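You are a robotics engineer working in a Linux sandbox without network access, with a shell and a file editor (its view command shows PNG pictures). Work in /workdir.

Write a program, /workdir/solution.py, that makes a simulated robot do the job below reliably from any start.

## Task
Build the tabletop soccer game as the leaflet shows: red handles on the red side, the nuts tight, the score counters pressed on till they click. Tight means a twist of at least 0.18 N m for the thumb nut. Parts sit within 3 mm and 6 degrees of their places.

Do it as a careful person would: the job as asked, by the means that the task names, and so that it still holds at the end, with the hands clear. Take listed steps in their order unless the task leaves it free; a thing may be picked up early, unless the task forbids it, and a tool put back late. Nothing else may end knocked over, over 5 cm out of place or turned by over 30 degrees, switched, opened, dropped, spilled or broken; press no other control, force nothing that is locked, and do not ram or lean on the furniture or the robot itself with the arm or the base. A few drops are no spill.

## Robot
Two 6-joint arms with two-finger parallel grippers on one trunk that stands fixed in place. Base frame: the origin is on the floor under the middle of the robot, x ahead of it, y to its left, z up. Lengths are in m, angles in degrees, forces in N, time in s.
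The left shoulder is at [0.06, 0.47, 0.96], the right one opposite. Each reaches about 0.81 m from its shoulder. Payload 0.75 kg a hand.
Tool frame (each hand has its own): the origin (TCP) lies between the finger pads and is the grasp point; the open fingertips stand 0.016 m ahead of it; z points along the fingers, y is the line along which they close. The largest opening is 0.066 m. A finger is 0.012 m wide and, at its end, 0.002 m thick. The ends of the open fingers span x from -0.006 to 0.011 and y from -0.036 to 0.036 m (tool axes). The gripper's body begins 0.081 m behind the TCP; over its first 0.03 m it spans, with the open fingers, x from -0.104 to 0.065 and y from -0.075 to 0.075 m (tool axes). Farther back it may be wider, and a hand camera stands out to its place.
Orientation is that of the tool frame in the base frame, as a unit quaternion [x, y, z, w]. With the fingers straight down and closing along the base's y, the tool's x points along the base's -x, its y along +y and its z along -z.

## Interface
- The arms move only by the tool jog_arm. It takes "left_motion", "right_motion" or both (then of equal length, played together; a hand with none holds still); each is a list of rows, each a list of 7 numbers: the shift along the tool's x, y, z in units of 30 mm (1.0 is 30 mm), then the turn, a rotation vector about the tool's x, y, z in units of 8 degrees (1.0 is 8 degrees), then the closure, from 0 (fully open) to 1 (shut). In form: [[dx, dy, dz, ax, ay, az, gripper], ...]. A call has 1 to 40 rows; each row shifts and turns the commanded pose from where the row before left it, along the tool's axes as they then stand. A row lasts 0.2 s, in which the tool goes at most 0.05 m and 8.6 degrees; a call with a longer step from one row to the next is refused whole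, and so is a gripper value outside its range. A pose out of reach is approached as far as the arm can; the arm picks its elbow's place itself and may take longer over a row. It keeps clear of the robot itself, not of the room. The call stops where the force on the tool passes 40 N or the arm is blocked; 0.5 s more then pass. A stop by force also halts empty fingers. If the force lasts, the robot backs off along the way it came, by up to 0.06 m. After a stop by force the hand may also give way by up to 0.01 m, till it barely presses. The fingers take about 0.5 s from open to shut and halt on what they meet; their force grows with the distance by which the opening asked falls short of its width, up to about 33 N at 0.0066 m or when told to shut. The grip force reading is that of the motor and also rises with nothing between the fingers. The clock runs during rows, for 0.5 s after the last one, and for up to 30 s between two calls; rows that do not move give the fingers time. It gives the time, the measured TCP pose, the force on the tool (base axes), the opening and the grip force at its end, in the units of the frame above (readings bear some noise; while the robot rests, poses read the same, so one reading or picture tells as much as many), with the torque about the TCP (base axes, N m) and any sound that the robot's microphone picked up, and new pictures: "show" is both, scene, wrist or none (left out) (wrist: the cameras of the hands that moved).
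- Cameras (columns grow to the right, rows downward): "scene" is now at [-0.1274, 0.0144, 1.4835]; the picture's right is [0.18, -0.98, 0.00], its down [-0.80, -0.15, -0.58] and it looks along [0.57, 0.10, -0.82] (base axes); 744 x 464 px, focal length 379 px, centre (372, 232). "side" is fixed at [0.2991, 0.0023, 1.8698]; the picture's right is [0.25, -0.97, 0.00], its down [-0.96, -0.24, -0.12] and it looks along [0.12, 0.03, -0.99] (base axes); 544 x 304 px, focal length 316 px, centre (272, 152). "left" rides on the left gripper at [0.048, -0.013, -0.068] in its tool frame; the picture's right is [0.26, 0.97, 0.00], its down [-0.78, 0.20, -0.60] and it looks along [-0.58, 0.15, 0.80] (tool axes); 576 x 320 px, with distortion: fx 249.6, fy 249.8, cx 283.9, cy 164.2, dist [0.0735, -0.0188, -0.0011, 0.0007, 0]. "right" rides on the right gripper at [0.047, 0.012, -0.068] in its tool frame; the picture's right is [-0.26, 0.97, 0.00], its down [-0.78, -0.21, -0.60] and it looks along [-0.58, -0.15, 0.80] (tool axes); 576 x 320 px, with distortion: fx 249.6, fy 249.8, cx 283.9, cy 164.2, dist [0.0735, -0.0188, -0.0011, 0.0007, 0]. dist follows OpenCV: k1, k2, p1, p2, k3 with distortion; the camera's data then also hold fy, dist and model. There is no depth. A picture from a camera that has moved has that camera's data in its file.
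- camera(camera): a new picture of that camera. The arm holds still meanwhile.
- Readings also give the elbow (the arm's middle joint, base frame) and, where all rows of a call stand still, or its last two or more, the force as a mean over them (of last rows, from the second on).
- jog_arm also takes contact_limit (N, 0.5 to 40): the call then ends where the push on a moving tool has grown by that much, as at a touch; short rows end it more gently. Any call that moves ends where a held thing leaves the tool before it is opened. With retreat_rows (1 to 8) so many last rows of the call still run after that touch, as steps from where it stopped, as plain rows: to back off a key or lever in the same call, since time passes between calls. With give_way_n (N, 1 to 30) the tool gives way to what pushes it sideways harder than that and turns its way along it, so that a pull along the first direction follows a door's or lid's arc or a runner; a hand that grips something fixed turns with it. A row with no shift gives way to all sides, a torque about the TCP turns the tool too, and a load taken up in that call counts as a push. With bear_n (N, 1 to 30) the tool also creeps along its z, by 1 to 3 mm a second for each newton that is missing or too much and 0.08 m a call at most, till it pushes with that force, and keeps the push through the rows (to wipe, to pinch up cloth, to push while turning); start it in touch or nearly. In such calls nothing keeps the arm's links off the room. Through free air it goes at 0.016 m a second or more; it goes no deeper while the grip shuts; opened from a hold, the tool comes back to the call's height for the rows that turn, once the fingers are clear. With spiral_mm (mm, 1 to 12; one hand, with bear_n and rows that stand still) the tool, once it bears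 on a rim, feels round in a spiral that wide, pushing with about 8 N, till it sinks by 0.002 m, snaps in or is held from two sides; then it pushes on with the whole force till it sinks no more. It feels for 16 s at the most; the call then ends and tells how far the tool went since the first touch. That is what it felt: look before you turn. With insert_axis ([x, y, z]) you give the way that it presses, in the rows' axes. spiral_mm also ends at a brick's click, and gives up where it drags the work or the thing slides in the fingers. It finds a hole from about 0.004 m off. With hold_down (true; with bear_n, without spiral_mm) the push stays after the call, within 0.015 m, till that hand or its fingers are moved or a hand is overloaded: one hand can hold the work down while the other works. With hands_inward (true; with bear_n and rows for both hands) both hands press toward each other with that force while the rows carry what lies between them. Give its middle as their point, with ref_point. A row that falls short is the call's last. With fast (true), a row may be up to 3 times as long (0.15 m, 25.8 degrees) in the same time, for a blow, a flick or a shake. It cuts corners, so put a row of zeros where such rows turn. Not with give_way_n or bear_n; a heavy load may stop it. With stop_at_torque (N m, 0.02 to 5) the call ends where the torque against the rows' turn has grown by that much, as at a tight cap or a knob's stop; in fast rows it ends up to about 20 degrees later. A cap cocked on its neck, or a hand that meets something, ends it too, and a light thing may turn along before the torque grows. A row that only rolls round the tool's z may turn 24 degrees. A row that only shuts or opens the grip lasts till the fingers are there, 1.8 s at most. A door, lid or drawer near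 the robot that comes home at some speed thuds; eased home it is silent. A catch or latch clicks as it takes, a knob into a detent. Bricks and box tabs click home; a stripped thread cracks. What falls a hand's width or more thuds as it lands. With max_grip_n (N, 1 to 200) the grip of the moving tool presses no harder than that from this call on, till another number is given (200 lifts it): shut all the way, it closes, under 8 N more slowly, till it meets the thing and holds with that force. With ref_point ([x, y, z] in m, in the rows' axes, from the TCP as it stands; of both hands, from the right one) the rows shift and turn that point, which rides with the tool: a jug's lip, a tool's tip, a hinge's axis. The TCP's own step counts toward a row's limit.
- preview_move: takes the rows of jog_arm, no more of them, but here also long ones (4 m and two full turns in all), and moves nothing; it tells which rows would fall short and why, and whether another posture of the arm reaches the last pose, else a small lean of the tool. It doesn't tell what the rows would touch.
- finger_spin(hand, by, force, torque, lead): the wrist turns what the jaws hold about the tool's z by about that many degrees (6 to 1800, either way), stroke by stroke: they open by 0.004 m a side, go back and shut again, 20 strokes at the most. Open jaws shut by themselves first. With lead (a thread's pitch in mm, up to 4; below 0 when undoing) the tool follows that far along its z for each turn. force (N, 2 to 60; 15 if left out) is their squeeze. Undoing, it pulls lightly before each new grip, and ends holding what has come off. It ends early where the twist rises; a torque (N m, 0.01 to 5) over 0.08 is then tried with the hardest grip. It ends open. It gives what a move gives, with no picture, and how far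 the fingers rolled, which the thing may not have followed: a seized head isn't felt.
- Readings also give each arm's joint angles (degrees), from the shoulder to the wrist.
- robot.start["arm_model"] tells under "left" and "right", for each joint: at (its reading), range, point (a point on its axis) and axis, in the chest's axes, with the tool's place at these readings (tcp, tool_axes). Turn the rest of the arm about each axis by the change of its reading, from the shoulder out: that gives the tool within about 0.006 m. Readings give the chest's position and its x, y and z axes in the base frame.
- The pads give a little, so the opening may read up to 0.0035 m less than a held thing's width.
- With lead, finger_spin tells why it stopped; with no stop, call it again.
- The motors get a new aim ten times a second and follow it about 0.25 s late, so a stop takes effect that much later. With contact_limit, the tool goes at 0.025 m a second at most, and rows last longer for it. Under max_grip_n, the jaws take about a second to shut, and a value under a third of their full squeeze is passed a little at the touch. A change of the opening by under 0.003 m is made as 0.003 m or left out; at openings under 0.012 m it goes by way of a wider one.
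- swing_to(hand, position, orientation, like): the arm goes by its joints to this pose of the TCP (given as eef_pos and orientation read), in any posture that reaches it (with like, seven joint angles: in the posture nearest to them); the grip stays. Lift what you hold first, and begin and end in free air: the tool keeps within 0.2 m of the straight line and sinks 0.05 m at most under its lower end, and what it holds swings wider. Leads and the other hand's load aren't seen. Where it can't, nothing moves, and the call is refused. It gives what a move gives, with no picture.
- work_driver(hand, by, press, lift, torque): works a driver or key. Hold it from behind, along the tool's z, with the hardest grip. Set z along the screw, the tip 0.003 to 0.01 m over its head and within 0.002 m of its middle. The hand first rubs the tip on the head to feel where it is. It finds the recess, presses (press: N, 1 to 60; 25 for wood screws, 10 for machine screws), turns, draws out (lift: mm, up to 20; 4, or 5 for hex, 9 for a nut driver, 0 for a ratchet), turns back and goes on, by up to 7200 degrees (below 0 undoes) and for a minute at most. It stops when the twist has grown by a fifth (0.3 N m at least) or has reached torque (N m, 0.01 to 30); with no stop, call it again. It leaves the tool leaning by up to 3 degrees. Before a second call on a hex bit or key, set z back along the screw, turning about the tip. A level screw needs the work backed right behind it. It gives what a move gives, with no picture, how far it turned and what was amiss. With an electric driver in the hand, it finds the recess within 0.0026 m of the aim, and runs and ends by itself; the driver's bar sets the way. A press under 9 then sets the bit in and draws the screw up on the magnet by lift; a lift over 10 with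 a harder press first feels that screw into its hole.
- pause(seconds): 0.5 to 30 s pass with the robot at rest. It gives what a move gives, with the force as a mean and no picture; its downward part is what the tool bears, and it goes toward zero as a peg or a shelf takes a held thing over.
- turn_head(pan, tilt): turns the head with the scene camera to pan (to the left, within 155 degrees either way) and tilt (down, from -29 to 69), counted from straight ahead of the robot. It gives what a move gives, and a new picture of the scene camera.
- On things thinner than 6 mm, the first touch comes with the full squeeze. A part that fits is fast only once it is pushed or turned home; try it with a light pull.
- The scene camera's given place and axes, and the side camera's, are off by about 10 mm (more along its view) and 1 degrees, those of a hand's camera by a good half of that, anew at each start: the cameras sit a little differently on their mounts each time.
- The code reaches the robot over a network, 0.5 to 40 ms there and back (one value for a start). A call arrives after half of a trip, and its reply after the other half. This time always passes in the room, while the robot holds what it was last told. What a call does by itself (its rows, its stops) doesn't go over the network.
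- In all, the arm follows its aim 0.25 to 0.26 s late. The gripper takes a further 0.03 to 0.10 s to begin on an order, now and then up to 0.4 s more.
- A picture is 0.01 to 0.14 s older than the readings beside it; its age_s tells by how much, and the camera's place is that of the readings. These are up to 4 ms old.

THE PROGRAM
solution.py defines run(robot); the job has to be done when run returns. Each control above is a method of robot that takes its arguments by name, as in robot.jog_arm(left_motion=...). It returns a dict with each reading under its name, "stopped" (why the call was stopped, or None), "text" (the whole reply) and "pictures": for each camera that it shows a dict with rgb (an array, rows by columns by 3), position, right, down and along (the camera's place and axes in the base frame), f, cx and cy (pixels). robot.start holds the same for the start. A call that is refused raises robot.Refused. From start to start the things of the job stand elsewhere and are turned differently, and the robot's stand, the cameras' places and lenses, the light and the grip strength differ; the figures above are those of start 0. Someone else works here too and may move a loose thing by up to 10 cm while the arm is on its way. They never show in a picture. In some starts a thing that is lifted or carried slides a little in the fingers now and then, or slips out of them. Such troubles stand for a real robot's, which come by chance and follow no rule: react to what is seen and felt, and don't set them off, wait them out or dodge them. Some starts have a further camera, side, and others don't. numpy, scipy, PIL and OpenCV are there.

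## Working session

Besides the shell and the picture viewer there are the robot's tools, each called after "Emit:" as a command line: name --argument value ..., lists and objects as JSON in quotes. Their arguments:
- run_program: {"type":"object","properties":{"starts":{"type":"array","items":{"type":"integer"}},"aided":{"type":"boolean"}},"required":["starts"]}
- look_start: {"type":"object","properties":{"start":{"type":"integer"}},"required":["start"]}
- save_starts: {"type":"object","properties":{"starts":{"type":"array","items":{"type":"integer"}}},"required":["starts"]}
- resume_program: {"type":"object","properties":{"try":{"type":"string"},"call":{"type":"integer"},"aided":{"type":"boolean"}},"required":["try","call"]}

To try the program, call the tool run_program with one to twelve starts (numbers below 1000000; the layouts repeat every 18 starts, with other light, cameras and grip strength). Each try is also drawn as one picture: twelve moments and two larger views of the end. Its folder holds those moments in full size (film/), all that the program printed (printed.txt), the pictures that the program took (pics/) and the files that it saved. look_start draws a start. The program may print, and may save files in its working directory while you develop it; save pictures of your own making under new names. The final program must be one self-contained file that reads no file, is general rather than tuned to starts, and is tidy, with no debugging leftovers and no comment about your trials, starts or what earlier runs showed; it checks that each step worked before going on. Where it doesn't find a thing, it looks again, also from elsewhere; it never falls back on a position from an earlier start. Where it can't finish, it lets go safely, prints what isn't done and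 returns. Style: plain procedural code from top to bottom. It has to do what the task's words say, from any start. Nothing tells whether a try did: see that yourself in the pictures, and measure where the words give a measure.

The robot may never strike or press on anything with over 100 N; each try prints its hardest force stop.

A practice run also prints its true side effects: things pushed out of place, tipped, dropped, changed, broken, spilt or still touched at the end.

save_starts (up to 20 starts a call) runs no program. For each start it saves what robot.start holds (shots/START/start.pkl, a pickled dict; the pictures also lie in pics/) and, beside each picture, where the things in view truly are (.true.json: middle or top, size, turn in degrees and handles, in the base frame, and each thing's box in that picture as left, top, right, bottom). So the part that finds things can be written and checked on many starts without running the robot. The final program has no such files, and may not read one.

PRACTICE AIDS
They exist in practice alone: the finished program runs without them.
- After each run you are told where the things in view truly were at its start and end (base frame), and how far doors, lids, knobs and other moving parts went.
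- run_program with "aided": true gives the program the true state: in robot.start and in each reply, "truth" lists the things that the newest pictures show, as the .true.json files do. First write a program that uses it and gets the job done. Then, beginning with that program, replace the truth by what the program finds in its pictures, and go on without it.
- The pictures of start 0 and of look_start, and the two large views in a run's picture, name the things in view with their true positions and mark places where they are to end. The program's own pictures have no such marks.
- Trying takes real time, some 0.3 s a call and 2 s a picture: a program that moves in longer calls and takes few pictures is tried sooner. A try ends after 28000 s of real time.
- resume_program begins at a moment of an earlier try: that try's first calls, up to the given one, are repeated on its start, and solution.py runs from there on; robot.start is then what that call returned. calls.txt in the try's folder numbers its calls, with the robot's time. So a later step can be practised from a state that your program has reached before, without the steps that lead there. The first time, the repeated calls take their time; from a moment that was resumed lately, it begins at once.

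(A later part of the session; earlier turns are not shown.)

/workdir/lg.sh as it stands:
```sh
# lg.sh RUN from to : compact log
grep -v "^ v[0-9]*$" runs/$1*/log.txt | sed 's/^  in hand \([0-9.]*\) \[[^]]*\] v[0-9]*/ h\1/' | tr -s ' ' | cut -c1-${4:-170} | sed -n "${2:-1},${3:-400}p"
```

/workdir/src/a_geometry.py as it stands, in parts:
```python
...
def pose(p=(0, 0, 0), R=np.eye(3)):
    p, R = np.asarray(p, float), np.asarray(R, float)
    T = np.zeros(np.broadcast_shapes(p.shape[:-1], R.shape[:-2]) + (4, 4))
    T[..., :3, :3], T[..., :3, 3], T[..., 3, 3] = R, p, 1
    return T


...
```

Emit:
run_program --starts '[0,9,2,14,1,5]' --aided true

```text
start 0: the program crashed; ended at 3801 s after 1951 calls; force stops 0; side effects: mg nut0 is still touched; picture: runs/037_start0/film.png
truly, at the start (base frame, m): soccer game box middle [0.532, 0.03, 0.784], turned 1.0 degrees; red keeper rod middle [0.502, 0.374, 0.787], turned -88.0 degrees; blue striker rod middle [0.499, 0.48, 0.787], turned -88.0 degrees; red striker rod middle [0.503, 0.318, 0.787], turned -88.0 degrees; blue keeper rod middle [0.501, 0.425, 0.787], turned -88.0 degrees; red goal middle [0.631, -0.212, 0.783], turned 84.0 degrees; top rail middle [0.532, -0.301, 0.762], turned 1.0 degrees; blue goal middle [0.525, -0.227, 0.783], turned -89.0 degrees; top rail middle [0.533, -0.355, 0.762], turned 1.0 degrees; red score counter middle [0.359, -0.136, 0.753], turned -179.0 degrees; thumb nut middle [0.704, -0.211, 0.751], turned -79.0 degrees; thumb nut middle [0.605, -0.149, 0.755], turned -89.0 degrees; blue score counter middle [0.411, -0.125, 0.756], turned 127.0 degrees; thumb nut middle [0.545, -0.15, 0.755], turned -89.0 degrees; thumb nut middle [0.478, -0.13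, 0.755], turned 53.0 degrees; soccer parts board middle [0.532, -0.253, 0.748], turned -89.0 degrees
truly, at the end (base frame, m): soccer game box middle [0.471, 0.073, 0.784], turned 75.0 degrees; red keeper rod middle [0.466, -0.022, 0.785], turned 75.0 degrees; blue striker rod middle [0.445, 0.049, 0.785], turned -105.0 degrees; red striker rod middle [0.5, 0.1, 0.785], turned 75.0 degrees; blue keeper rod middle [0.48, 0.171, 0.785], turned -105.0 degrees; red goal middle [0.433, -0.066, 0.785], turned 75.0 degrees; top rail middle [0.394, 0.095, 0.814], turned 75.0 degrees; blue goal middle [0.51, 0.212, 0.785], turned -105.0 degrees; top rail middle [0.549, 0.052, 0.814], turned 74.0 degrees; red score counter middle [0.358, -0.135, 0.753], turned -179.0 degrees; thumb nut middle [0.583, 0.172, 0.836], turned 51.0 degrees; thumb nut middle [0.426, 0.215, 0.827], turned 178.0 degrees; blue score counter middle [0.411, -0.124, 0.756], turned 111.0 degrees; thumb nut middle [0.516, -0.069, 0.829], turned -82.0 degrees; thumb nut middle [0.36, -0.026, 0.827], turned -44.0 degrees; rod rack middle [0.505, 0.399, 0.772], turned -89.0 degrees
Traceback (most recent call last):
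  File "solution.py", line 2100, in run
    assemble()
    ~~~~~~~~^^
  File "solution.py", line 2078, in assemble
    if not persist(part["name"], advance, part):
           ~~~~~~~^^^^^^^^^^^^^^^^^^^^^^^^^^^^^
  File "solution.py", line 1993, in persist
    if step(*arguments):
       ~~~~^^^^^^^^^^^^
  File "solution.py", line 2067, in advance
    move(part)
    ~~~~^^^^^^
  File "solution.py", line 2039, in move
    FITTERS[part["kind"]](hop["hand"], inverse(THINGS["box"]["T"]) @ hop["after"])
    ~~~~~~~~~~~~~~~~~~~~~^^^^^^^^^^^^^^^^^^^^^^^^^^^^^^^^^^^^^^^^^^^^^^^^^^^^^^^^^
  File "solution.py", line 1873, in fit_nut
    enter(hand, seat, 1.8, (0.6, 0.6))
    ~~~~~^^^^^^^^^^^^^^^^^^^^^^^^^^^^^
  File "solution.py", line 1775, in enter
    feel(hand, rim[2, 3] - (depth + 2.5) * MM, first=4)
    ~~~~^^^^^^^^^^^^^^^^^^^^^^^^^^^^^^^^^^^^^^^^^^^^^^^
  File "solution.py", line 327, in feel
    follow({hand: [joints_for(hand, raised(start, -down * MM))]}, rest=False, free=False)
    ~~~~~~^^^^^^^^^^^^^^^^^^^^^^^^^^^^^^^^^^^^^^^^^^^^^^^^^^^^^^^^^^^^^^^^^^^^^^^^^^^^^^^
  File "solution.py", line 281, in follow
    command({hand: commands_for(hand, path, rest) for hand, path in paths.items()}, **options)
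    ~~~~~~~^^^^^^^^^^^^^^^^^^^^^^^^^^^^^^^^^^^^^^^^^^^^^^^^^^^^^^^^^^^^^^^^^^^^^^^^^^^^^^^^^^^
  File "solution.py", line 267, in command
    reply = call("jog_arm", **{hand + "_motion": rows[hand][first:first + 40] for hand in aims}, **options)
  File "solution.py", line 191, in call
    STATE["reply"] = getattr(STATE["robot"], control)(**arguments)
                     ~~~~~~~~~~~~~~~~~~~~~~~~~~~~~~~~^^^^^^^^^^^^^
  File "solution.py", line 2117, in f
    if r.get('clock',0)>CAP[0]: raise TimeoutError('dev cap')
                                ^^^^^^^^^^^^^^^^^^^^^^^^^^^^^
TimeoutError: dev cap

start 9: the program crashed; ended at 3800 s after 1889 calls; force stops 0; side effects: none; picture: runs/037_start9/film.png
truly, at the start (base frame, m): soccer game box middle [0.515, 0.13, 0.784], turned -96.0 degrees; red keeper rod middle [0.559, 0.434, 0.787], turned -81.0 degrees; blue striker rod middle [0.543, 0.539, 0.787], turned -81.0 degrees; red striker rod middle [0.567, 0.379, 0.787], turned -81.0 degrees; blue keeper rod middle [0.551, 0.485, 0.787], turned -81.0 degrees; red goal middle [0.66, -0.176, 0.783], turned 83.0 degrees; top rail middle [0.535, -0.248, 0.762], turned 0.0 degrees; blue goal middle [0.529, -0.174, 0.783], turned -90.0 degrees; top rail middle [0.553, -0.338, 0.757], turned 15.0 degrees; red score counter middle [0.364, -0.113, 0.754], turned 169.0 degrees; thumb nut middle [0.658, -0.076, 0.755], turned 40.0 degrees; thumb nut middle [0.61, -0.097, 0.755], turned -90.0 degrees; blue score counter middle [0.432, -0.146, 0.756], turned 43.0 degrees; thumb nut middle [0.55, -0.097, 0.755], turned -90.0 degrees; thumb nut middle [0.494, -0.086, 0.755], turned 5.0 degrees; soccer parts board middle [0.535, -0.2, 0.748], turned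 -90.0 degrees
truly, at the end (base frame, m): soccer game box middle [0.422, 0.14, 0.784], turned -93.0 degrees; red keeper rod middle [0.415, 0.238, 0.785], turned -93.0 degrees; blue striker rod middle [0.442, 0.173, 0.785], turned 87.0 degrees; red striker rod middle [0.403, 0.107, 0.785], turned -93.0 degrees; blue keeper rod middle [0.434, 0.042, 0.785], turned 87.0 degrees; red goal middle [0.429, 0.284, 0.785], turned -93.0 degrees; top rail middle [0.342, 0.145, 0.814], turned 87.0 degrees; blue goal middle [0.415, -0.003, 0.785], turned 87.0 degrees; top rail middle [0.502, 0.135, 0.814], turned 87.0 degrees; red score counter middle [0.364, -0.113, 0.754], turned 169.0 degrees; thumb nut middle [0.509, 0.261, 0.827], turned -119.0 degrees; thumb nut middle [0.347, 0.269, 0.827], turned 58.0 degrees; blue score counter middle [0.415, -0.003, 0.828], turned 87.0 degrees; thumb nut middle [0.497, 0.011, 0.828], turned -86.0 degrees; thumb nut middle [0.335, 0.019, 0.827], turned 159.0 degrees; soccer parts board middle [0.535, -0.2, 0.748], turned -90.0 degrees
Traceback (most recent call last):
  File "solution.py", line 2100, in run
    assemble()
    ~~~~~~~~^^
  File "solution.py", line 2078, in assemble
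    if not persist(part["name"], advance, part):
           ~~~~~~~^^^^^^^^^^^^^^^^^^^^^^^^^^^^^
  File "solution.py", line 1993, in persist
    if step(*arguments):
       ~~~~^^^^^^^^^^^^
  File "solution.py", line 2067, in advance
    move(part)
    ~~~~^^^^^^
  File "solution.py", line 2037, in move
    pick(part, hop)
    ~~~~^^^^^^^^^^^
  File "solution.py", line 1630, in pick
    settle(hand, headroom(tool, opened, 0.012), 1)
    ~~~~~~^^^^^^^^^^^^^^^^^^^^^^^^^^^^^^^^^^^^^^^^
  File "solution.py", line 314, in settle
    glide(hand, T)
    ~~~~~^^^^^^^^^
  File "solution.py", line 308, in glide
    follow({hand: joints_for(hand, line(tool_pose(hand), T, step))}, free=free)
    ~~~~~~^^^^^^^^^^^^^^^^^^^^^^^^^^^^^^^^^^^^^^^^^^^^^^^^^^^^^^^^^^^^^^^^^^^^^
  File "solution.py", line 281, in follow
    command({hand: commands_for(hand, path, rest) for hand, path in paths.items()}, **options)
    ~~~~~~~^^^^^^^^^^^^^^^^^^^^^^^^^^^^^^^^^^^^^^^^^^^^^^^^^^^^^^^^^^^^^^^^^^^^^^^^^^^^^^^^^^^
  File "solution.py", line 267, in command
    reply = call("jog_arm", **{hand + "_motion": rows[hand][first:first + 40] for hand in aims}, **options)
  File "solution.py", line 191, in call
    STATE["reply"] = getattr(STATE["robot"], control)(**arguments)
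                     ~~~~~~~~~~~~~~~~~~~~~~~~~~~~~~~~^^^^^^^^^^^^^
  File "solution.py", line 2117, in f
    if r.get('clock',0)>CAP[0]: raise TimeoutError('dev cap')
                                ^^^^^^^^^^^^^^^^^^^^^^^^^^^^^
TimeoutError: dev cap

start 2: the program ran to its end; ended at 1084 s after 449 calls; force stops 0; side effects: none; picture: runs/037_start2/film.png
truly, at the start (base frame, m): soccer game box middle [0.459, 0.1, 0.784], turned -169.0 degrees; red keeper rod middle [0.507, 0.398, 0.787], turned -78.0 degrees; blue striker rod middle [0.398, 0.567, 0.748], turned 86.0 degrees; red striker rod middle [0.518, 0.344, 0.787], turned -78.0 degrees; blue keeper rod middle [0.496, 0.449, 0.787], turned -78.0 degrees; red goal middle [0.646, -0.217, 0.783], turned -179.0 degrees; top rail middle [0.625, -0.295, 0.757], turned 173.0 degrees; blue goal middle [0.557, -0.154, 0.783], turned 176.0 degrees; top rail middle [0.496, -0.38, 0.757], turned 12.0 degrees; red score counter middle [0.406, -0.156, 0.756], turned 83.0 degrees; thumb nut middle [0.641, -0.123, 0.755], turned -101.0 degrees; thumb nut middle [0.372, -0.216, 0.755], turned -134.0 degrees; blue score counter middle [0.386, -0.262, 0.756], turned -45.0 degrees; thumb nut middle [0.366, -0.31, 0.755], turned -101.0 degrees; thumb nut middle [0.328, -0.112, 0.751], turned 6.0 degrees; rod rack middle [0.505, 0.424, 0.772], turned -78.0 degrees
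truly, at the end (base frame, m): soccer game box middle [0.396, 0.073, 0.784], turned -100.0 degrees; red keeper rod middle [0.507, 0.398, 0.787], turned -78.0 degrees; blue striker rod middle [0.398, 0.567, 0.748], turned 86.0 degrees; red striker rod middle [0.518, 0.344, 0.787], turned -78.0 degrees; blue keeper rod middle [0.496, 0.449, 0.787], turned -78.0 degrees; red goal middle [0.686, -0.216, 0.759], turned -180.0 degrees; top rail middle [0.625, -0.295, 0.757], turned 173.0 degrees; blue goal middle [0.372, -0.069, 0.786], turned 80.0 degrees; top rail middle [0.496, -0.38, 0.757], turned 12.0 degrees; red score counter middle [0.406, -0.156, 0.756], turned 118.0 degrees; thumb nut middle [0.641, -0.123, 0.755], turned -101.0 degrees; thumb nut middle [0.372, -0.216, 0.755], turned -134.0 degrees; blue score counter middle [0.386, -0.262, 0.756], turned -74.0 degrees; thumb nut middle [0.366, -0.31, 0.755], turned -101.0 degrees; thumb nut middle [0.328, -0.112, 0.751], turned 6.0 degrees; rod rack middle [0.505, 0.424, 0.772], turned -78.0 degrees

start 14: the program ran to its end; ended at 3597 s after 1714 calls; force stops 0; side effects: none; picture: runs/037_start14/film.png
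truly, at the start (base frame, m): soccer game box middle [0.445, 0.08, 0.784], turned -90.0 degrees; red keeper rod middle [0.413, 0.375, 0.787], turned -99.0 degrees; blue striker rod middle [0.43, 0.48, 0.787], turned -99.0 degrees; red striker rod middle [0.404, 0.32, 0.787], turned -99.0 degrees; blue keeper rod middle [0.421, 0.426, 0.787], turned -99.0 degrees; red goal middle [0.533, -0.221, 0.783], turned -18.0 degrees; top rail middle [0.435, -0.298, 0.762], turned 0.0 degrees; blue goal middle [0.429, -0.226, 0.783], turned 99.0 degrees; top rail middle [0.435, -0.352, 0.762], turned 0.0 degrees; red score counter middle [0.351, -0.126, 0.756], turned 101.0 degrees; thumb nut middle [0.57, -0.147, 0.755], turned -90.0 degrees; thumb nut middle [0.51, -0.147, 0.755], turned -90.0 degrees; blue score counter middle [0.291, -0.231, 0.756], turned -7.0 degrees; thumb nut middle [0.61, -0.303, 0.749], turned -121.0 degrees; thumb nut middle [0.335, -0.195, 0.755], turned -98.0 degrees; soccer parts board middle [0.435, -0.25, 0.748], turned -90.0 degrees
truly, at the end (base frame, m): soccer game box middle [0.381, 0.062, 0.788], turned -117.0 degrees; red keeper rod middle [0.398, 0.163, 0.787], turned -117.0 degrees; blue striker rod middle [0.403, 0.089, 0.789], turned 63.0 degrees; red striker rod middle [0.346, 0.047, 0.788], turned -117.0 degrees; blue keeper rod middle [0.344, -0.028, 0.789], turned 62.0 degrees; red goal middle [0.448, 0.19, 0.789], turned -118.0 degrees; top rail middle [0.453, 0.026, 0.82], turned 63.0 degrees; blue goal middle [0.315, -0.066, 0.789], turned 63.0 degrees; top rail middle [0.31, 0.1, 0.814], turned 63.0 degrees; red score counter middle [0.446, 0.19, 0.831], turned 63.0 degrees; thumb nut middle [0.366, 0.211, 0.827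], turned 29.0 degrees; thumb nut middle [0.394, -0.086, 0.834], turned 48.0 degrees; blue score counter middle [0.314, -0.065, 0.831], turned 62.0 degrees; thumb nut middle [0.51, 0.136, 0.834], turned 125.0 degrees; thumb nut middle [0.251, -0.011, 0.828], turned 99.0 degrees; rod rack middle [0.42, 0.4, 0.772], turned -99.0 degrees

start 1: the program crashed; ended at 3801 s after 1926 calls; force stops 2, the hardest at 55 N; side effects: none; picture: runs/037_start1/film.png
truly, at the start (base frame, m): soccer game box middle [0.482, 0.033, 0.784], turned -90.0 degrees; red keeper rod middle [0.457, 0.32, 0.787], turned -86.0 degrees; blue striker rod middle [0.406, 0.467, 0.775], turned 96.0 degrees; red striker rod middle [0.46, 0.265, 0.787], turned -86.0 degrees; blue keeper rod middle [0.453, 0.371, 0.787], turned -86.0 degrees; red goal middle [0.606, -0.265, 0.783], turned 170.0 degrees; top rail middle [0.465, -0.353, 0.762], turned 177.0 degrees; blue goal middle [0.468, -0.272, 0.783], turned 22.0 degrees; top rail middle [0.485, -0.402, 0.762], turned 0.0 degrees; red score counter middle [0.333, -0.161, 0.753], turned 90.0 degrees; thumb nut middle [0.383, -0.281, 0.755], turned 178.0 degrees; thumb nut middle [0.56, -0.197, 0.755], turned -90.0 degrees; blue score counter middle [0.311, -0.283, 0.754], turned -157.0 degrees; thumb nut middle [0.39, -0.198, 0.755], turned -8.0 degrees; thumb nut middle [0.652, -0.117, 0.747], turned 164.0 degrees; soccer parts board middle [0.485, -0.3, 0.748], turned -90.0 degrees
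truly, at the end (base frame, m): soccer game box middle [0.481, 0.018, 0.784], turned -95.0 degrees; red keeper rod middle [0.468, 0.117, 0.785], turned -94.0 degrees; blue striker rod middle [0.501, 0.051, 0.785], turned 85.0 degrees; red striker rod middle [0.459, -0.01, 0.785], turned -95.0 degrees; blue keeper rod middle [0.494, -0.076, 0.785], turned 85.0 degrees; red goal middle [0.493, 0.162, 0.785], turned -95.0 degrees; top rail middle [0.4, 0.026, 0.814], turned -95.0 degrees; blue goal middle [0.469, -0.126, 0.785], turned 85.0 degrees; top rail middle [0.561, 0.012, 0.814], turned 85.0 degrees; red score counter middle [0.333, -0.161, 0.753], turned 90.0 degrees; thumb nut middle [0.552, -0.113, 0.828], turned -40.0 degrees; thumb nut middle [0.411, 0.149, 0.827], turned 14.0 degrees; blue score counter middle [0.311, -0.283, 0.754], turned -157.0 degrees; thumb nut middle [0.39, -0.1, 0.827], turned 57.0 degrees; thumb nut middle [0.652, -0.117, 0.747], turned 164.0 degrees; rod rack middle [0.459, 0.347, 0.772], turned -86.0 degrees
Traceback (most recent call last):
  File "solution.py", line 2100, in run
    assemble()
    ~~~~~~~~^^
  File "solution.py", line 2078, in assemble
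    if not persist(part["name"], advance, part):
           ~~~~~~~^^^^^^^^^^^^^^^^^^^^^^^^^^^^^
  File "solution.py", line 1991, in persist
    free_hand(hand)
    ~~~~~~~~~^^^^^^
  File "solution.py", line 1709, in free_hand
    set_opening(hand, opening(hand) + 0.01)
    ~~~~~~~~~~~^^^^^^^^^^^^^^^^^^^^^^^^^^^^
  File "solution.py", line 345, in set_opening
    command({hand: [ARMS[hand]["aim"]] * 4}, max_grip_n=force)
    ~~~~~~~^^^^^^^^^^^^^^^^^^^^^^^^^^^^^^^^^^^^^^^^^^^^^^^^^^^
  File "solution.py", line 267, in command
    reply = call("jog_arm", **{hand + "_motion": rows[hand][first:first + 40] for hand in aims}, **options)
  File "solution.py", line 191, in call
    STATE["reply"] = getattr(STATE["robot"], control)(**arguments)
                     ~~~~~~~~~~~~~~~~~~~~~~~~~~~~~~~~^^^^^^^^^^^^^
  File "solution.py", line 2117, in f
    if r.get('clock',0)>CAP[0]: raise TimeoutError('dev cap')
                                ^^^^^^^^^^^^^^^^^^^^^^^^^^^^^
TimeoutError: dev cap

start 5: the program ran to its end; ended at 3553 s after 1692 calls; force stops 0; side effects: none; picture: runs/037_start5/film.png
truly, at the start (base frame, m): soccer game box middle [0.45, 0.147, 0.784], turned -85.0 degrees; red keeper rod middle [0.402, 0.43, 0.787], turned -88.0 degrees; blue striker rod middle [0.399, 0.537, 0.787], turned -88.0 degrees; red striker rod middle [0.404, 0.375, 0.787], turned -88.0 degrees; blue keeper rod middle [0.4, 0.482, 0.787], turned -88.0 degrees; red goal middle [0.618, -0.179, 0.781], turned 84.0 degrees; top rail middle [0.435, -0.248, 0.762], turned 0.0 degrees; blue goal middle [0.429, -0.174, 0.783], turned -90.0 degrees; top rail middle [0.526, -0.323, 0.761], turned 165.0 degrees; red score counter middle [0.402, -0.213, 0.756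], turned 66.0 degrees; thumb nut middle [0.586, -0.073, 0.755], turned 92.0 degrees; thumb nut middle [0.59, -0.124, 0.755], turned 159.0 degrees; blue score counter middle [0.298, -0.14, 0.756], turned -84.0 degrees; thumb nut middle [0.445, -0.127, 0.755], turned 2.0 degrees; thumb nut middle [0.52, -0.074, 0.755], turned 55.0 degrees; soccer parts board middle [0.435, -0.2, 0.748], turned -90.0 degrees
truly, at the end (base frame, m): soccer game box middle [0.347, 0.108, 0.789], turned -112.0 degrees; red keeper rod middle [0.357, 0.209, 0.787], turned -112.0 degrees; blue striker rod middle [0.376, 0.132, 0.789], turned 68.0 degrees; red striker rod middle [0.314, 0.085, 0.79], turned -112.0 degrees; blue keeper rod middle [0.322, 0.018, 0.791], turned 68.0 degrees; red goal middle [0.402, 0.241, 0.787], turned -112.0 degrees; top rail middle [0.421, 0.079, 0.819], turned 68.0 degrees; blue goal middle [0.293, -0.025, 0.793], turned 68.0 degrees; top rail middle [0.272, 0.14, 0.817], turned -112.0 degrees; red score counter middle [0.402, 0.242, 0.829], turned -113.0 degrees; thumb nut middle [0.469, 0.194, 0.83], turned -92.0 degrees; thumb nut middle [0.319, 0.255, 0.828], turned 11.0 degrees; blue score counter middle [0.293, -0.024, 0.835], turned -112.0 degrees; thumb nut middle [0.224, 0.024, 0.833], turned -174.0 degrees; thumb nut middle [0.374, -0.038, 0.835], turned 78.0 degrees; rod rack middle [0.405, 0.456, 0.772], turned -88.0 degrees
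```

```bash
cd /workdir; for s in 0 9 2 14 1 5; do echo "== $s"; grep -E "^== checkpoint|^[a-z]+[ a-z0-9]*: [a-z]|Not fitted|built|way round" runs/037_start$s/log.txt | sed 's/== checkpoint //; s/call //; s/clock //; s/cpu .*//' | cut -c1-90 | uniq -c | sed 's/^ *1 //' | tr '\n' '|'; echo; done
```

```text
== 0
way round 0.5433081984519958|cal 40 137.2 |stock 105 393.9 |box 211 572.4 |seating red goal: across 252.0 above -1.6|seating red goal: across 0.9 above 0.2|red_goal 264 663.9 |seating blue goal: across 455.6 above -1.4|seating blue goal: across 222.2 above 1.1|blue goal: the arm was stopped: stopped in row 6 (left hand): the held thing left the tool|seating blue goal: across 224.3 above 3.3|seating blue goal: across 1.3 above 2.1|blue_goal 362 842.1 |seating blue keeper rod: across 284.1 above 1.4|seating blue keeper rod: across 0.6 above -1.1|blue_keeper_rod 405 921.5 |seating red keeper rod: across 433.3 above -1.0|seating red keeper rod: across 2.7 above -0.1|seating red keeper rod: across 1.2 above 0.2|red_keeper_rod 490 1096.9 |seating blue striker rod: across 459.4 above -0.8|seating blue striker rod: across 1.4 above -0.5|blue_striker_rod 532 1180.1 |seating red striker rod: across 273.5 above 0.7|seating red striker rod: across 1.1 above 0.4|red_striker_rod 575 1265.3 |seating rail 2: across 482.0 above -50.9|seating rail 2: across 1.7 above 0.6|rail_2 627 1365.3 |seating rail 1: across 534.4 above -52.0|seating rail 1: across 1.6 above 0.8|rail_1 672 1457.5 |seating nut 1: across 77.4 above -69.6|nut 1: it isn't where it was|seating nut 1: across 130.7 above -70.4|nut 1: it doesn't go in|seating nut 1: across 168.9 above -71.4|nut 1: it doesn't go in|seating nut 1: across 166.9 above -72.0|nut 1: it doesn't go in|seating nut 1: across 165.3 above -71.0|seating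 nut 1: across 0.6 above 4.5|nut 1: the arm was stopped: stopped in row 22 (right hand): the held thing left the tool; |seating nut 1: across 3.2 above -4.1|seating nut 1: across 2.9 above 0.6|nut_1 1465 2843.5 |seating nut 2: across 94.7 above -71.3|seating nut 2: across 0.4 above 6.3|seating nut 2: across 0.5 above 2.3|nut_2 1672 3212.0 |seating nut 4: across 327.5 above -70.7|seating nut 4: across 205.5 above 2.6|seating nut 4: across 0.6 above 5.5|nut 4: the arm was stopped: stopped in row 33 (left hand): the held thing left the tool; t|seating nut 4: across 0.8 above -0.2|seating nut 4: across 0.7 above 0.6|nut_4 1874 3634.1 |seating nut 3: across 401.1 above -76.7|seating nut 3: across 478.4 above -78.1|seating nut 3: across 218.9 above 1.6|
== 9
way round 0.400934100151062|cal 42 137.8 |stock 68 261.9 |box 127 363.3 |seating blue goal: across 263.4 above -1.6|seating blue goal: across 0.3 above -1.8|blue_goal 184 469.9 |seating red goal: across 544.0 above -0.9|seating red goal: across 230.0 above 3.5|seating red goal: across 0.3 above 1.4|red_goal 268 628.0 |seating red keeper rod: across 268.2 above 1.1|seating red keeper rod: across 1.9 above -1.4|red_keeper_rod 306 698.7 |seating blue keeper rod: across 559.6 above 1.5|seating blue keeper rod: across 3.2 above -1.1|seating blue keeper rod: across 1.1 above 0.5|blue_keeper_rod 386 871.8 |seating blue striker rod: across 490.6 above -1.2|seating blue striker rod: across 2.7 above -0.7|seating blue striker rod: across 3.4 above -1.3|seating blue striker rod: across 1.0 above -1.4|blue_striker_rod 504 1088.6 |seating red striker rod: across 334.8 above -1.6|seating red striker rod: across 2.2 above 0.2|red_striker_rod 549 1165.9 |seating rail 2: across 515.4 above -52.0|seating rail 2: across 2.5 above -1.7|rail_2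 591 1252.1 |seating rail 1: across 595.1 above -62.5|seating rail 1: across 414.5 above -60.6|seating rail 1: across 3.8 above 19.5|seating rail 1: across 1.7 above 6.5|seating rail 1: across 1.9 above 4.3|rail_1 724 1505.9 |seating nut 1: across 100.9 above -71.5|seating nut 1: across 3.1 above 5.0|seating nut 1: across 0.4 above 1.3|nut_1 928 1915.4 |seating nut 4: across 114.7 above -69.8|seating nut 4: across 1.5 above 6.3|nut 4: the arm was stopped: stopped in row 3 (left hand): the held thing left the tool; th|seating nut 4: across 1.1 above 5.3|seating nut 4: across 0.9 above 2.0|nut_4 1314 2555.8 |seating nut 3: across 370.9 above -71.9|seating nut 3: across 179.4 above -0.4|seating nut 3: across 1.1 above 5.7|seating nut 3: across 1.2 above 1.8|nut_3 1520 2990.4 |seating nut 2: across 372.4 above -70.9|seating nut 2: across 204.8 above 0.9|seating nut 2: across 2.5 above 9.7|nut 2: the arm was stopped: stopped in row 16 (left hand): the held thing left the tool; t|seating nut 2: across 2.8 above 1.7|seating nut 2: across 0.3 above 0.0|nut_2 1719 3441.3 |seating blue counter: across 150.2 above -78.5|seating blue counter: across 170.9 above -78.3|seating blue counter: across 170.7 above -65.9|blue counter: it isn't where it was|seating blue counter: across 123.7 above -66.4|seating blue counter: across 1.2 above 2.2|blue_counter 1862 3734.0 |seating red counter: across 421.6 above -78.8|red counter: no grasp reaches it|seating red counter: across 419.5 above -78.6|
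== 2
way round 0.448613703250885|cal 40 135.6 |stock 75 281.1 |box 136 396.3 |seating blue goal: across 243.9 above 0.2|seating blue goal: across 0.4 above 0.7|blue_goal 235 550.5 |seating red goal: across 506.7 above 1.4|red goal: the fingers don't get down beside it|seating red goal: across 539.8 above -72.2|red goal: no grasp reaches it|seating red goal: across 540.4 above -67.9|red goal: no grasp reaches it|seating red goal: across 529.5 above -66.8|red goal: no grasp reaches it|seating red goal: across 530.5 above -63.3|red goal: no grasp reaches it|seating red goal: across 529.0 above -63.9|red goal: no grasp reaches it|seating red goal: across 529.2 above -63.5|red goal: no grasp reaches it|seating red goal: across 531.0 above -62.1|red goal: no grasp reaches it|seating red goal: across 530.6 above -63.2|red goal: no grasp reaches it|seating red goal: across 530.5 above -62.8|red goal: no grasp reaches it|seating red goal: across 530.0 above -63.3|red goal: no grasp reaches it|seating red goal: across 529.6 above -63.1|red goal: no grasp reaches it|seating red goal: across 529.1 above -63.5|red goal: no grasp reaches it|seating red goal: across 529.1 above -63.5|red goal: no grasp reaches it|Not fitted: red goal, red keeper rod, blue keeper rod, red striker rod, blue striker rod, |
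== 14
way round 0.4439776539802551|cal 41 137.6 |stock 61 245.3 |box 118 354.1 |seating blue goal: across 200.6 above -2.4|seating blue goal: across 0.4 above 1.5|blue_goal 170 439.3 |seating red goal: across 530.3 above -3.9|seating red goal: across 256.4 above 0.9|seating red goal: across 0.6 above 0.7|red_goal 250 585.4 |seating blue keeper rod: across 499.0 above -0.3|seating blue keeper rod: across 0.7 above -0.3|blue_keeper_rod 291 669.0 |seating red keeper rod: across 221.4 above 1.7|seating red keeper rod: across 1.6 above -0.5|red_keeper_rod 335 760.9 |seating blue striker rod: across 442.2 above 2.3|seating blue striker rod: across 1.3 above -0.8|blue_striker_rod 375 842.0 |seating red striker rod: across 289.1 above 2.0|seating red striker rod: across 0.3 above -0.6|red_striker_rod 412 909.1 |seating rail 1: across 568.3 above -58.7|seating rail 1: across 422.5 above -61.1|seating rail 1: across 1.6 above 3.0|rail_1 482 1059.8 |seating rail 2: across 517.8 above -53.7|seating rail 2: across 2.0 above 0.7|rail_2 526 1146.7 |seating nut 1: across 170.7 above -72.7|seating nut 1: across 1.1 above 4.5|seating nut 1: across 0.6 above -1.5|nut_1 777 1620.8 |seating nut 4: across 145.7 above -71.7|seating nut 4: across 1.7 above 5.1|nut 4: the arm was stopped: stopped in row 20 (right hand): the held thing left the tool; |seating nut 4: across 1.2 above 1.6|seating nut 4: across 0.6 above 0.6|nut_4 935 1979.1 |seating nut 3: across 389.8 above -72.4|seating nut 3: across 148.6 above -0.2|seating nut 3: across 0.9 above 6.0|nut 3: the arm was stopped: stopped in row 18 (left hand): the held thing left the tool; t|seating nut 3: across 5.3 above 2.2|seating nut 3: across 1.4 above 1.4|nut_3 1133 2402.4 |seating nut 2: across 541.3 above -79.6|seating nut 2: across 149.6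 above -0.7|seating nut 2: across 0.6 above 5.4|nut 2: the arm was stopped: stopped in row 19 (left hand): the held thing left the tool; t|seating nut 2: across 10.7 above 11.4|nut 2: the box isn't where it was|nut 2: the arm was stopped: stopped in row 33 (left hand): the held thing left the tool; t|seating nut 2: across 8.4 above 4.1|nut 2: the box isn't where it was|nut 2: the arm was stopped: stopped in row 37 (left hand): the held thing left the tool; t|seating nut 2: across 1.8 above 5.6|nut 2: it doesn't take the thread|seating nut 2: across 1.2 above -1.6|nut 2: the arm was stopped: stopped in row 15 (left hand): the held thing left the tool; t|seating nut 2: across 7.1 above 3.8|nut 2: the arm was stopped: stopped in row 9 (left hand): the held thing left the tool; th|seating nut 2: across 0.6 above 0.9|seating nut 2: across 2.2 above -0.9|nut_2 1478 3112.8 |seating blue counter: across 184.6 above -83.3|seating blue counter: across 177.9 above -83.4|seating blue counter: across 128.0 above 6.4|seating blue counter: across 1.0 above -0.8|blue_counter 1575 3317.3 |seating red counter: across 339.0 above -77.8|red counter: the fingers don't get down beside it|seating red counter: across 339.6 above -79.5|red counter: the fingers don't get down beside it|seating red counter: across 340.4 above -79.4|red counter: the fingers don't get down beside it|seating red counter: across 340.7 above -77.9|seating red counter: across 221.1 above 2.2|seating red counter: across 1.6 above -1.7|red_counter 1707 3583.8 |The game is built.|
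== 1
way round 0.3672155737876892|cal 40 141.7 |stock 72 284.1 |box 128 382.3 |seating blue goal: across 183.3 above -3.1|seating blue goal: across 0.4 above 1.1|blue_goal 176 458.6 |seating red goal: across 468.9 above -3.5|seating red goal: across 238.3 above -11.2|seating red goal: across 0.8 above -1.8|red_goal 255 599.5 |seating red keeper rod: across 215.8 above 3.1|seating red keeper rod: across 1.1 above -0.2|red_keeper_rod 291 664.7 |seating blue keeper rod: across 491.3 above 1.7|seating blue keeper rod: across 1.2 above -2.3|blue_keeper_rod 336 755.1 |seating red striker rod: across 289.4 above 1.4|seating red striker rod: across 1.0 above -1.1|red_striker_rod 376 832.9 |seating blue striker rod: across 435.0 above -27.9|blue striker rod: the fingers don't get down beside it|seating blue striker rod: across 435.1 above -28.0|blue striker rod: the arm was stopped: stopped in row 6 (left hand): the force on the tool|seating blue striker rod: across 436.3 above -27.0|blue striker rod: the fingers don't get down beside it|seating blue striker rod: across 435.8 above -27.6|blue striker rod: the arm was stopped: stopped in row 7 (left hand): the force on the tool|seating blue striker rod: across 436.8 above -27.4|seating blue striker rod: across 2.0 above 0.9|blue_striker_rod 508 1143.5 |seating rail 2: across 486.9 above -53.8|seating rail 2: across 370.2 above -62.0|seating rail 2: across 370.4 above -60.9|seating rail 2: across 1.4 above 0.8|rail_2 611 1341.0 |seating rail 1: across 545.5 above -54.4|seating rail 1: across 367.7 above -60.2|seating rail 1: across 5.2 above 18.1|seating rail 1: across 5.7 above 17.0|seating rail 1: across 2.5 above 2.4|rail_1 738 1607.6 |seating nut 3: across 85.6 above -72.5|seating nut 3: across 2.5 above 3.4|nut 3: the arm was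 stopped: stopped in row 18 (right hand): the held thing left the tool; |seating nut 3: across 11.1 above -6.2|nut 3: the arm was stopped: stopped in row 16 (right hand): the held thing left the tool; |seating nut 3: across 0.6 above -0.5|seating nut 3: across 2.3 above -1.8|nut_3 933 2046.8 |seating nut 1: across 262.8 above -75.2|seating nut 1: across 1.3 above 3.4|seating nut 1: across 3.7 above -0.1|seating nut 1: across 0.8 above 1.5|seating nut 1: across 0.8 above 1.4|nut_1 1582 3007.6 |seating nut 4: across 344.2 above -72.7|seating nut 4: across 126.1 above -2.0|seating nut 4: across 2.6 above 5.3|nut 4: the arm was stopped: stopped in row 26 (left hand): the held thing left the tool; t|seating nut 4: across 1.3 above 2.4|seating nut 4: across 2.0 above -1.4|nut_4 1769 3431.2 |seating nut 2: across 265.5 above -82.9|nut 2: no grasp reaches it|seating nut 2: across 267.8 above -81.6|nut 2: no grasp reaches it|seating nut 2: across 264.0 above -78.7|nut 2: no grasp reaches it|seating nut 2: across 266.5 above -78.2|nut 2: no grasp reaches it|seating nut 2: across 268.0 above -79.9|nut 2: no grasp reaches it|seating nut 2: across 264.9 above -81.6|nut 2: no grasp reaches it|seating nut 2: across 265.4 above -82.1|nut 2: no grasp reaches it|seating nut 2: across 267.2 above -80.8|nut 2: no grasp reaches it|seating nut 2: across 267.2 above -81.0|nut 2: no grasp reaches it|seating nut 2: across 266.6 above -82.2|nut 2: no grasp reaches it|seating nut 2: across 266.4 above -82.4|nut 2: no grasp reaches it|seating nut 2: across 266.4 above -82.1|nut 2: no grasp reaches it|seating nut 2: across 267.3 above -82.8|nut 2: no grasp reaches it|
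== 5
way round 0.3731715679168701|cal 39 133.5 |stock 65 254.0 |box 124 360.2 |seating blue goal: across 261.5 above 0.6|seating blue goal: across 0.7 above 0.3|blue_goal 179 453.8 |seating red goal: across 574.1 above -8.3|seating red goal: across 222.9 above 0.4|seating red goal: across 0.4 above 1.0|red_goal 264 604.4 |seating red keeper rod: across 211.4 above 3.1|seating red keeper rod: across 1.2 above -0.4|red_keeper_rod 304 675.6 |seating blue keeper rod: across 500.4 above 3.0|seating blue keeper rod: across 1.7 above -1.5|blue_keeper_rod 348 757.4 |seating blue striker rod: across 440.2 above 5.7|seating blue striker rod: across 0.5 above -1.1|blue_striker_rod 392 841.3 |seating red striker rod: across 279.3 above 2.1|seating red striker rod: across 1.2 above -0.7|red_striker_rod 429 909.9 |seating rail 1: across 560.9 above -62.7|seating rail 1: across 1.0 above 1.1|rail_1 471 995.3 |seating rail 2: across 529.4 above -50.8|seating rail 2: across 1.6 above -0.9|rail_2 532 1103.1 |seating nut 3: across 151.2 above -70.0|nut 3: it doesn't go in|seating nut 3: across 72.4 above -73.3|seating nut 3: across 1.0 above 6.6|nut 3: the arm was stopped: stopped in row 16 (left hand): the held thing left the tool; t|seating nut 3: across 2.6 above 4.0|seating nut 3: across 0.7 above 1.5|nut_3 898 1761.8 |seating nut 2: across 134.9 above -70.7|seating nut 2: across 0.9 above 6.6|nut 2: the arm was stopped: stopped in row 40 (left hand): the held thing left the tool; t|seating nut 2: across 0.9 above 0.6|seating nut 2: across 1.3 above 1.6|nut_2 1058 2117.2 |seating nut 4: across 438.2 above -73.2|seating nut 4: across 205.8 above -2.3|seating nut 4: across 1.0 above 5.8|nut 4: the arm was stopped: stopped in row 16 (left hand): the held thing left the tool; t|seating nut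 4: across 2.8 above 0.1|seating nut 4: across 0.6 above 2.0|nut_4 1227 2494.3 |seating nut 1: across 377.8 above -72.5|seating nut 1: across 204.3 above 0.7|seating nut 1: across 1.3 above 7.0|nut 1: the arm was stopped: stopped in row 20 (left hand): the held thing left the tool; t|seating nut 1: across 7.3 above 7.0|nut 1: the box isn't where it was|nut 1: the arm was stopped: stopped in row 34 (left hand): the held thing left the tool; t|seating nut 1: across 1.2 above 1.0|seating nut 1: across 0.6 above 0.4|nut_1 1448 3024.3 |seating blue counter: across 130.4 above -84.8|blue counter: it isn't where it was|seating blue counter: across 158.1 above -76.0|blue counter: the fingers don't get down beside it|seating blue counter: across 169.4 above -83.3|seating blue counter: across 179.9 above -84.0|seating blue counter: across 194.8 above -72.4|seating blue counter: across 1.5 above -1.1|blue_counter 1591 3340.6 |seating red counter: across 460.6 above -80.0|seating red counter: across 404.8 above -67.7|seating red counter: across 220.8 above 7.4|seating red counter: across 1.2 above 1.6|red_counter 1685 3540.7 |The game is built.|
```

View /workdir/runs/037_start14/film.png

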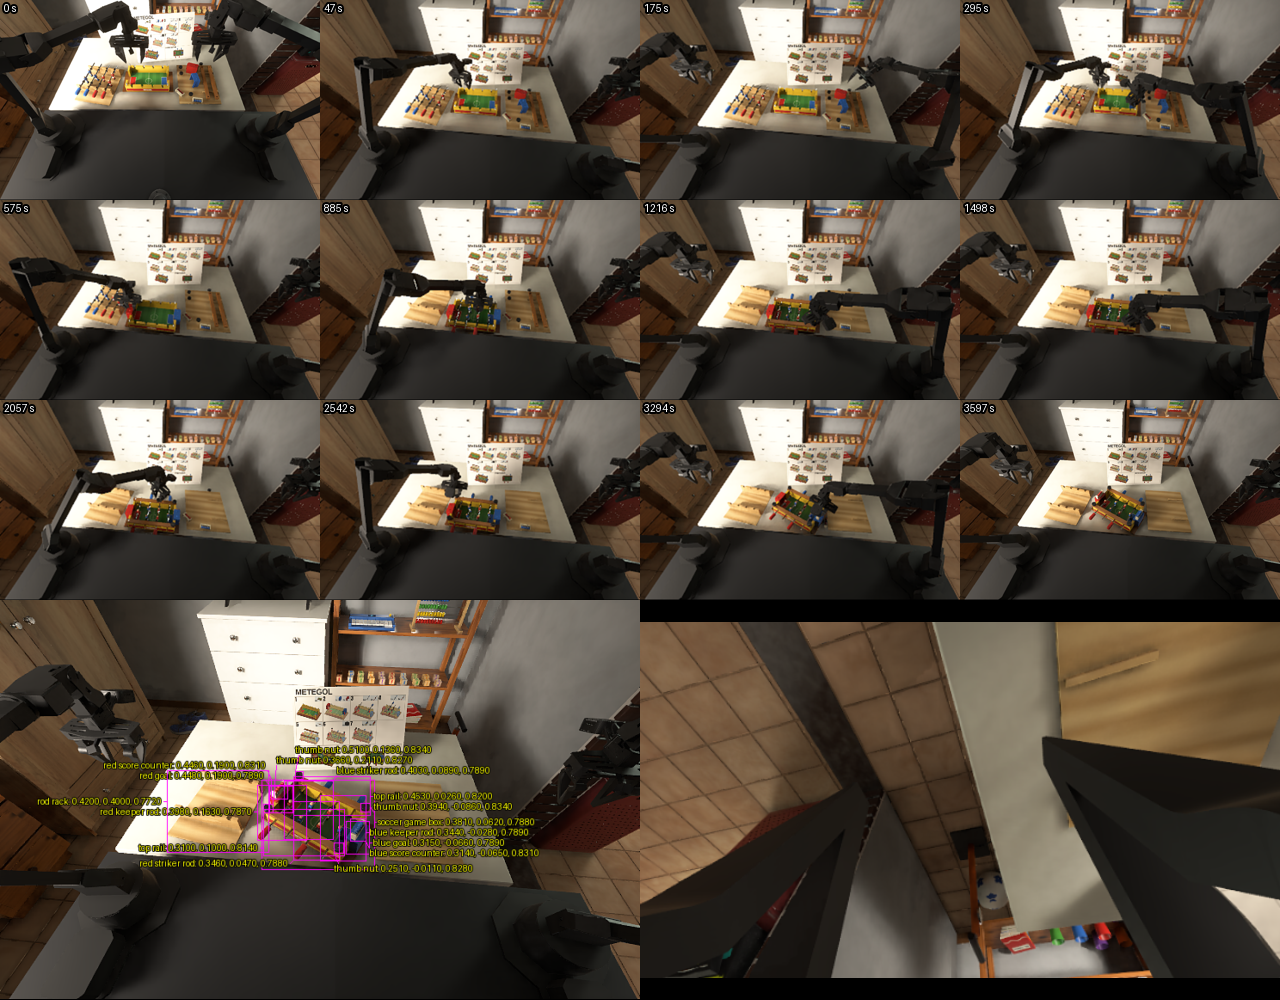

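```bash
cd /workdir && cat > seg.sh <<'E'
# seg.sh RUN START "from pattern" "to pattern" [width]
grep -v "^ v[0-9]*$" runs/$1_start$2/log.txt | sed 's/^  in hand \([0-9.]*\) \[[^]]*\] v[0-9]*/ h\1/; s/soccer game //; s/stopped in //; s/; the commanded pose.*//; s/ jog_arm//' | tr -s ' ' | sed -n "/$3/,/$4/p" | grep -v "eef_pos" | cut -c1-${5:-130}
E
sh seg.sh 037 14 "checkpoint nut_1" "checkpoint nut_3" | grep -vE "TRUE.*(rod|goal|rail)|^ h1|feel"
```

```text
== checkpoint nut_1 call 777 clock 1620.8 cpu 240
look nut 4 1.71 (513.0 -144.1 746.8 yaw -112.5 tilt 1.7)
seating nut 4: across 145.7 above -71.7
plan nut 4 right 0.1 2 0 (408.6 -42.5 820.0 yaw 118.5 tilt 0.0) True
 hover 1.71 [ 0.4 -0.5 0.9 -0.9 0.7 -0. ]
 down [-1.2 -0.4 -1.2 -0.1 0.4 -0.2] [-2.8, -1.8, -0.5]
 shut 0.0254 [4.0, 2.7, 0.3]
 try [0. 0.] landed [ 0.8 1.4 10.4] under rim -1.4 [-1.3 -0.5 -0.4]
 try [0. 0.] landed [-0.8 0.1 6.9] under rim 2.1 [ 0.4 -1.7 0.3]
 TRUE 809 thumb nut [ 0.41 -0.04 0.83] 164.0 0 moved 160
 stroke 80 0.0253 [3.5, 5.1, -5.9] -0.05 [-0.2 -0.2 -1.1 -0. -0.1 0.6]
look nut 4 1.64 (410.2 -44.2 825.6 yaw -155.9 tilt 1.6)
 seen box 1.57 (332.6 84.1 740.6 yaw -91.6 tilt 0.5) [1. 1. 1.]
look box 1.57 (332.6 84.1 740.6 yaw -91.6 tilt 0.5)
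seating nut 4: across 1.7 above 5.1
 nut right 0 1.55 (410.0 -43.6 825.3 yaw -155.9 tilt 1.0)
 TRUE 828 thumb nut [ 0.24 -0.04 0.83] 123.0 0 moved 4
 stroke 79 0.0254 [-3.3, -2.1, 4.0] -0.0 [-1.6 0.4 -1. -0.1 0.4 -0. ]
 nut right 0 1.51 (408.0 -45.2 824.9 yaw -155.9 tilt 1.1)
 stroke 79 0.0259 [3.8, 5.7, 8.8] -0.01 [-0.2 1. -0.2 0.2 -0.1 0.5]
 TRUE 839 thumb nut [ 0.4 -0.05 0.83] -102.0 0 moved 4
 nut right 0 1.51 (407.0 -45.9 824.2 yaw -155.9 tilt 1.0)
 stroke 79 0.0258 [-1.0, 0.2, 8.6] 0.02 [ 0.1 0.6 -0.4 0.1 0. 0.2]
 nut right 0 1.52 (407.0 -45.9 823.2 yaw -155.9 tilt 1.0)
 stroke 79 0.0253 [-0.1, 0.5, 4.5] 0.0 [ 0. 0.9 -1. 0.2 -0.1 0.4]
 nut right 0 1.52 (407.0 -45.8 822.4 yaw -155.9 tilt 0.3)
 twist [ 0.02 -0.09 -0.01] 0.0256 [-0.9, -1.1, -0.4]
 stroke 79 0.0253 [-1.6, -1.0, 7.5] -0.0 [-0.8 -0.1 -1. 0.1 0.1 0.1]
 nut right 0 1.49 (406.4 -46.5 821.6 yaw -155.9 tilt 0.2)
 twist [-0.01 0. -0.01] 0.0258 [-1.6, -2.9, 0.3]
 TRUE 876 thumb nut [ 0.4 -0.05 0.83] 110.0 0 moved 4
 stroke 79 0.0258 [1.8, 2.8, 7.3] 0.03 [-0.4 0.1 -1.2 0.1 -0.1 0.1]
 nut right 0 1.54 (406.5 -46.4 820.9 yaw -155.9 tilt 0.2)
 twist [0.05 0.04 0.08] 0.0259 [4.5, 5.2, 0.2]
 TRUE 888 box [0.33 0.09 0.78] -91.0 0 moved 5
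 TRUE 888 thumb nut [ 0.41 -0.04 0.83] 76.0 0 moved 12
 TRUE 888 thumb nut [ 0.25 -0.03 0.83] 125.0 0 moved 6
 [888] ['row 20 (right hand): the held thing left the tool
nut 4: the arm was stopped: row 20 (right hand): the held thing left the tool
 seen nut 4 1.55 (413.8 -35.3 821.5 yaw -156.0 tilt 2.2) [ 7. 11. 1.]
look nut 4 1.55 (413.8 -35.3 821.5 yaw -156.0 tilt 2.2)
 seen box 1.45 (334.9 92.4 740.4 yaw -90.9 tilt 0.2) [2. 8. 0.]
seating nut 4: across 1.2 above 1.6
 nut right 0 1.53 (414.2 -34.6 821.3 yaw -155.9 tilt 1.9)
 twist [0.25 0.26 0.19 0.26 0.23 0.19 0.21 0.15] 0.0259 [3.2, 2.7, 1.1]
 nut right 0 1.53 (412.8 -35.7 820.8 yaw -155.9 tilt 1.5)
 twist [0.24 0.29 0.31 0.21 0.25 0.21 0.23 0.2 ] 0.0259 [-0.5, -2.5, -0.2]
look nut 4 1.52 (411.2 -36.6 820.8 yaw -155.9 tilt 2.3)
 seen box 1.41 (333.2 91.1 740.4 yaw -91.7 tilt 0.1) [-2. -1. 0.]
seating nut 4: across 0.6 above 0.6
== checkpoint nut_4 call 935 clock 1979.1 cpu 261
look nut 3 1.64 (572.7 -144.2 747.3 yaw -157.3 tilt 1.5)
seating nut 3: across 389.8 above -72.4
plan nut 3 right 3.3 20 20 (412.6 61.5 820.0 yaw 58.4 tilt 0.0) False
 hover 1.6 [ 1.6 0.3 -0.4 0.8 -1.8 0.1]
 down [-0.7 -0.3 1.3 -0.1 0.1 -0.1] [-0.4, -0.4, 0.4]
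 shut 0.0258 [-2.4, -1.8, 0.0]
 set down 4.6
 TRUE 958 thumb nut [0.41 0.06 0.83] -69.0 0 moved 99
look nut 3 1.72 (414.0 65.4 820.0 yaw 58.4 tilt 1.0)
 seen box 1.58 (333.8 90.9 740.6 yaw -91.6 tilt 0.3) [2. 0. 1.]
look box 1.58 (333.8 90.9 740.6 yaw -91.6 tilt 0.3)
seating nut 3: across 148.6 above -0.2
plan nut 3 left 0.0 1 0 (256.3 218.1 820.0 yaw -166.6 tilt 0.0) True
 hover 1.61 [-0.1 0.2 0.4 2.1 2.8 -0. ]
 down [ 0.9 -0.3 0.9 -0.1 -0.1 -0.2] [2.9, -2.4, 0.5]
 shut 0.0256 [-0.2, -1.1, -0.4]
 try [0. 0.] landed [-0.5 -0.4 6.5] under rim 2.5 [-0.6 -0.3 0.4]
 TRUE 991 thumb nut [0.26 0.22 0.83] 145.0 0 moved 219
 stroke 80 0.0253 [1.1, -2.4, -1.6] -0.01 [-0. -0.2 -1.1 -0. 0.1 0.3]
look nut 3 1.54 (256.4 219.3 826.8 yaw 102.7 tilt 1.2)
 seen box 1.69 (333.6 91.5 741.0 yaw -91.6 tilt 0.1) [ 0. -0. 0.]
seating nut 3: across 0.9 above 6.0
 nut left 0 1.53 (256.8 218.6 826.5 yaw 102.7 tilt 1.1)
 stroke 79 0.0258 [1.4, -1.6, 9.7] -0.0 [ 1. 0.1 -0.9 0. -0.3 0.7]
 nut left 0 1.38 (257.0 218.9 825.2 yaw 102.7 tilt 1.9)
 stroke 79 0.0259 [-0.3, -1.2, 6.9] -0.0 [ 0.6 -0.2 -0.6 -0.2 -0.1 0.8]
 nut left 0 1.48 (257.0 218.6 824.3 yaw 102.7 tilt 2.2)
 stroke 79 0.0254 [2.0, -0.1, 8.2] 0.02 [ 0.8 0.2 -0.9 -0. 0. 0.3]
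 nut left 0 1.38 (256.9 218.2 824.0 yaw 102.7 tilt 2.5)
 TRUE 1027 thumb nut [0.26 0.22 0.83] -12.0 0 moved 4
 stroke 79 0.0253 [-1.1, 0.5, 6.0] 0.04 [ 0. 0.2 -0.6 -0.2 -0.1 0.8]
 nut left 0 1.34 (256.6 218.0 823.4 yaw 102.7 tilt 2.6)
 stroke 79 0.0258 [0.4, 0.8, 4.9] -0.01 [ 0.1 0.4 -1.4 -0.1 0. 0.3]
 nut left 0 1.36 (257.0 217.9 822.4 yaw 102.7 tilt 2.7)
 twist [-0.02 -0.01 -0.03] 0.0259 [0.2, -1.5, 1.8]
 stroke 79 0.0259 [0.4, -0.1, 5.1] 0.02 [ 0.6 -0. -1.1 -0.1 -0.2 0.6]
 nut left 0 1.39 (256.9 217.4 821.6 yaw 102.7 tilt 3.3)
 twist [0.03 0.08 0.09 0.08 0.12 0.1 0.15 0.17] 0.0253 [0.6, 0.1, 2.5]
 nut left 0 1.38 (257.2 217.9 821.1 yaw 102.7 tilt 2.7)
 twist [0.07 0.12 0.09 0.12 0.18 0.23 0.14 0.2 ] 0.0253 [-0.3, -1.0, -0.8]
 nut left 0 1.3 (257.3 218.4 821.3 yaw 102.7 tilt 2.5)
 twist [0.12 0.12 0.02 0.04] 0.0253 [0.5, -0.6, 0.9]
 TRUE 1086 box [0.34 0.09 0.78] -94.0 0 moved 5
 TRUE 1086 thumb nut [0.27 0.22 0.83] 62.0 0 moved 12
 TRUE 1086 thumb nut [ 0.41 -0.04 0.83] 70.0 0 moved 7
 [1086] ['row 18 (left hand): the held thing left the tool
nut 3: the arm was stopped: row 18 (left hand): the held thing left the tool
 seen nut 3 1.56 (267.2 217.5 822.4 yaw 102.6 tilt 3.7) [10. -1. 1.]
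look nut 3 1.56 (267.2 217.5 822.4 yaw 102.6 tilt 3.7)
 seen box 1.2 (342.8 86.5 739.4 yaw -94.2 tilt 1.0) [10. -5. -1.]
 seen rack 1.58 (420.1 401.5 739.5 yaw -98.9 tilt 0.3) [ 2. 5. -1.]
seating nut 3: across 5.3 above 2.2
 nut left 0 1.49 (268.5 216.9 822.0 yaw 102.6 tilt 3.7)
 twist [0.24 0.19 0.29 0.26 0.32 0.33 0.32 0.32] 0.0254 [-0.2, 1.2, 0.0]
 nut left 0 1.3 (268.3 216.9 821.0 yaw 102.6 tilt 3.6)
 twist [0.08 0.15 0.2 0.18 0.32 0.29 0.35 0.3 ] 0.0253 [1.3, -1.4, 0.3]
look nut 3 1.55 (268.4 217.8 821.2 yaw 102.6 tilt 0.4)
 seen box 1.52 (340.7 87.2 739.6 yaw -93.5 tilt 0.1) [-2. 1. -0.]
look box 1.52 (340.7 87.2 739.6 yaw -93.5 tilt 0.1)
seating nut 3: across 1.4 above 1.4
== checkpoint nut_3 call 1133 clock 2402.4 cpu 286
```

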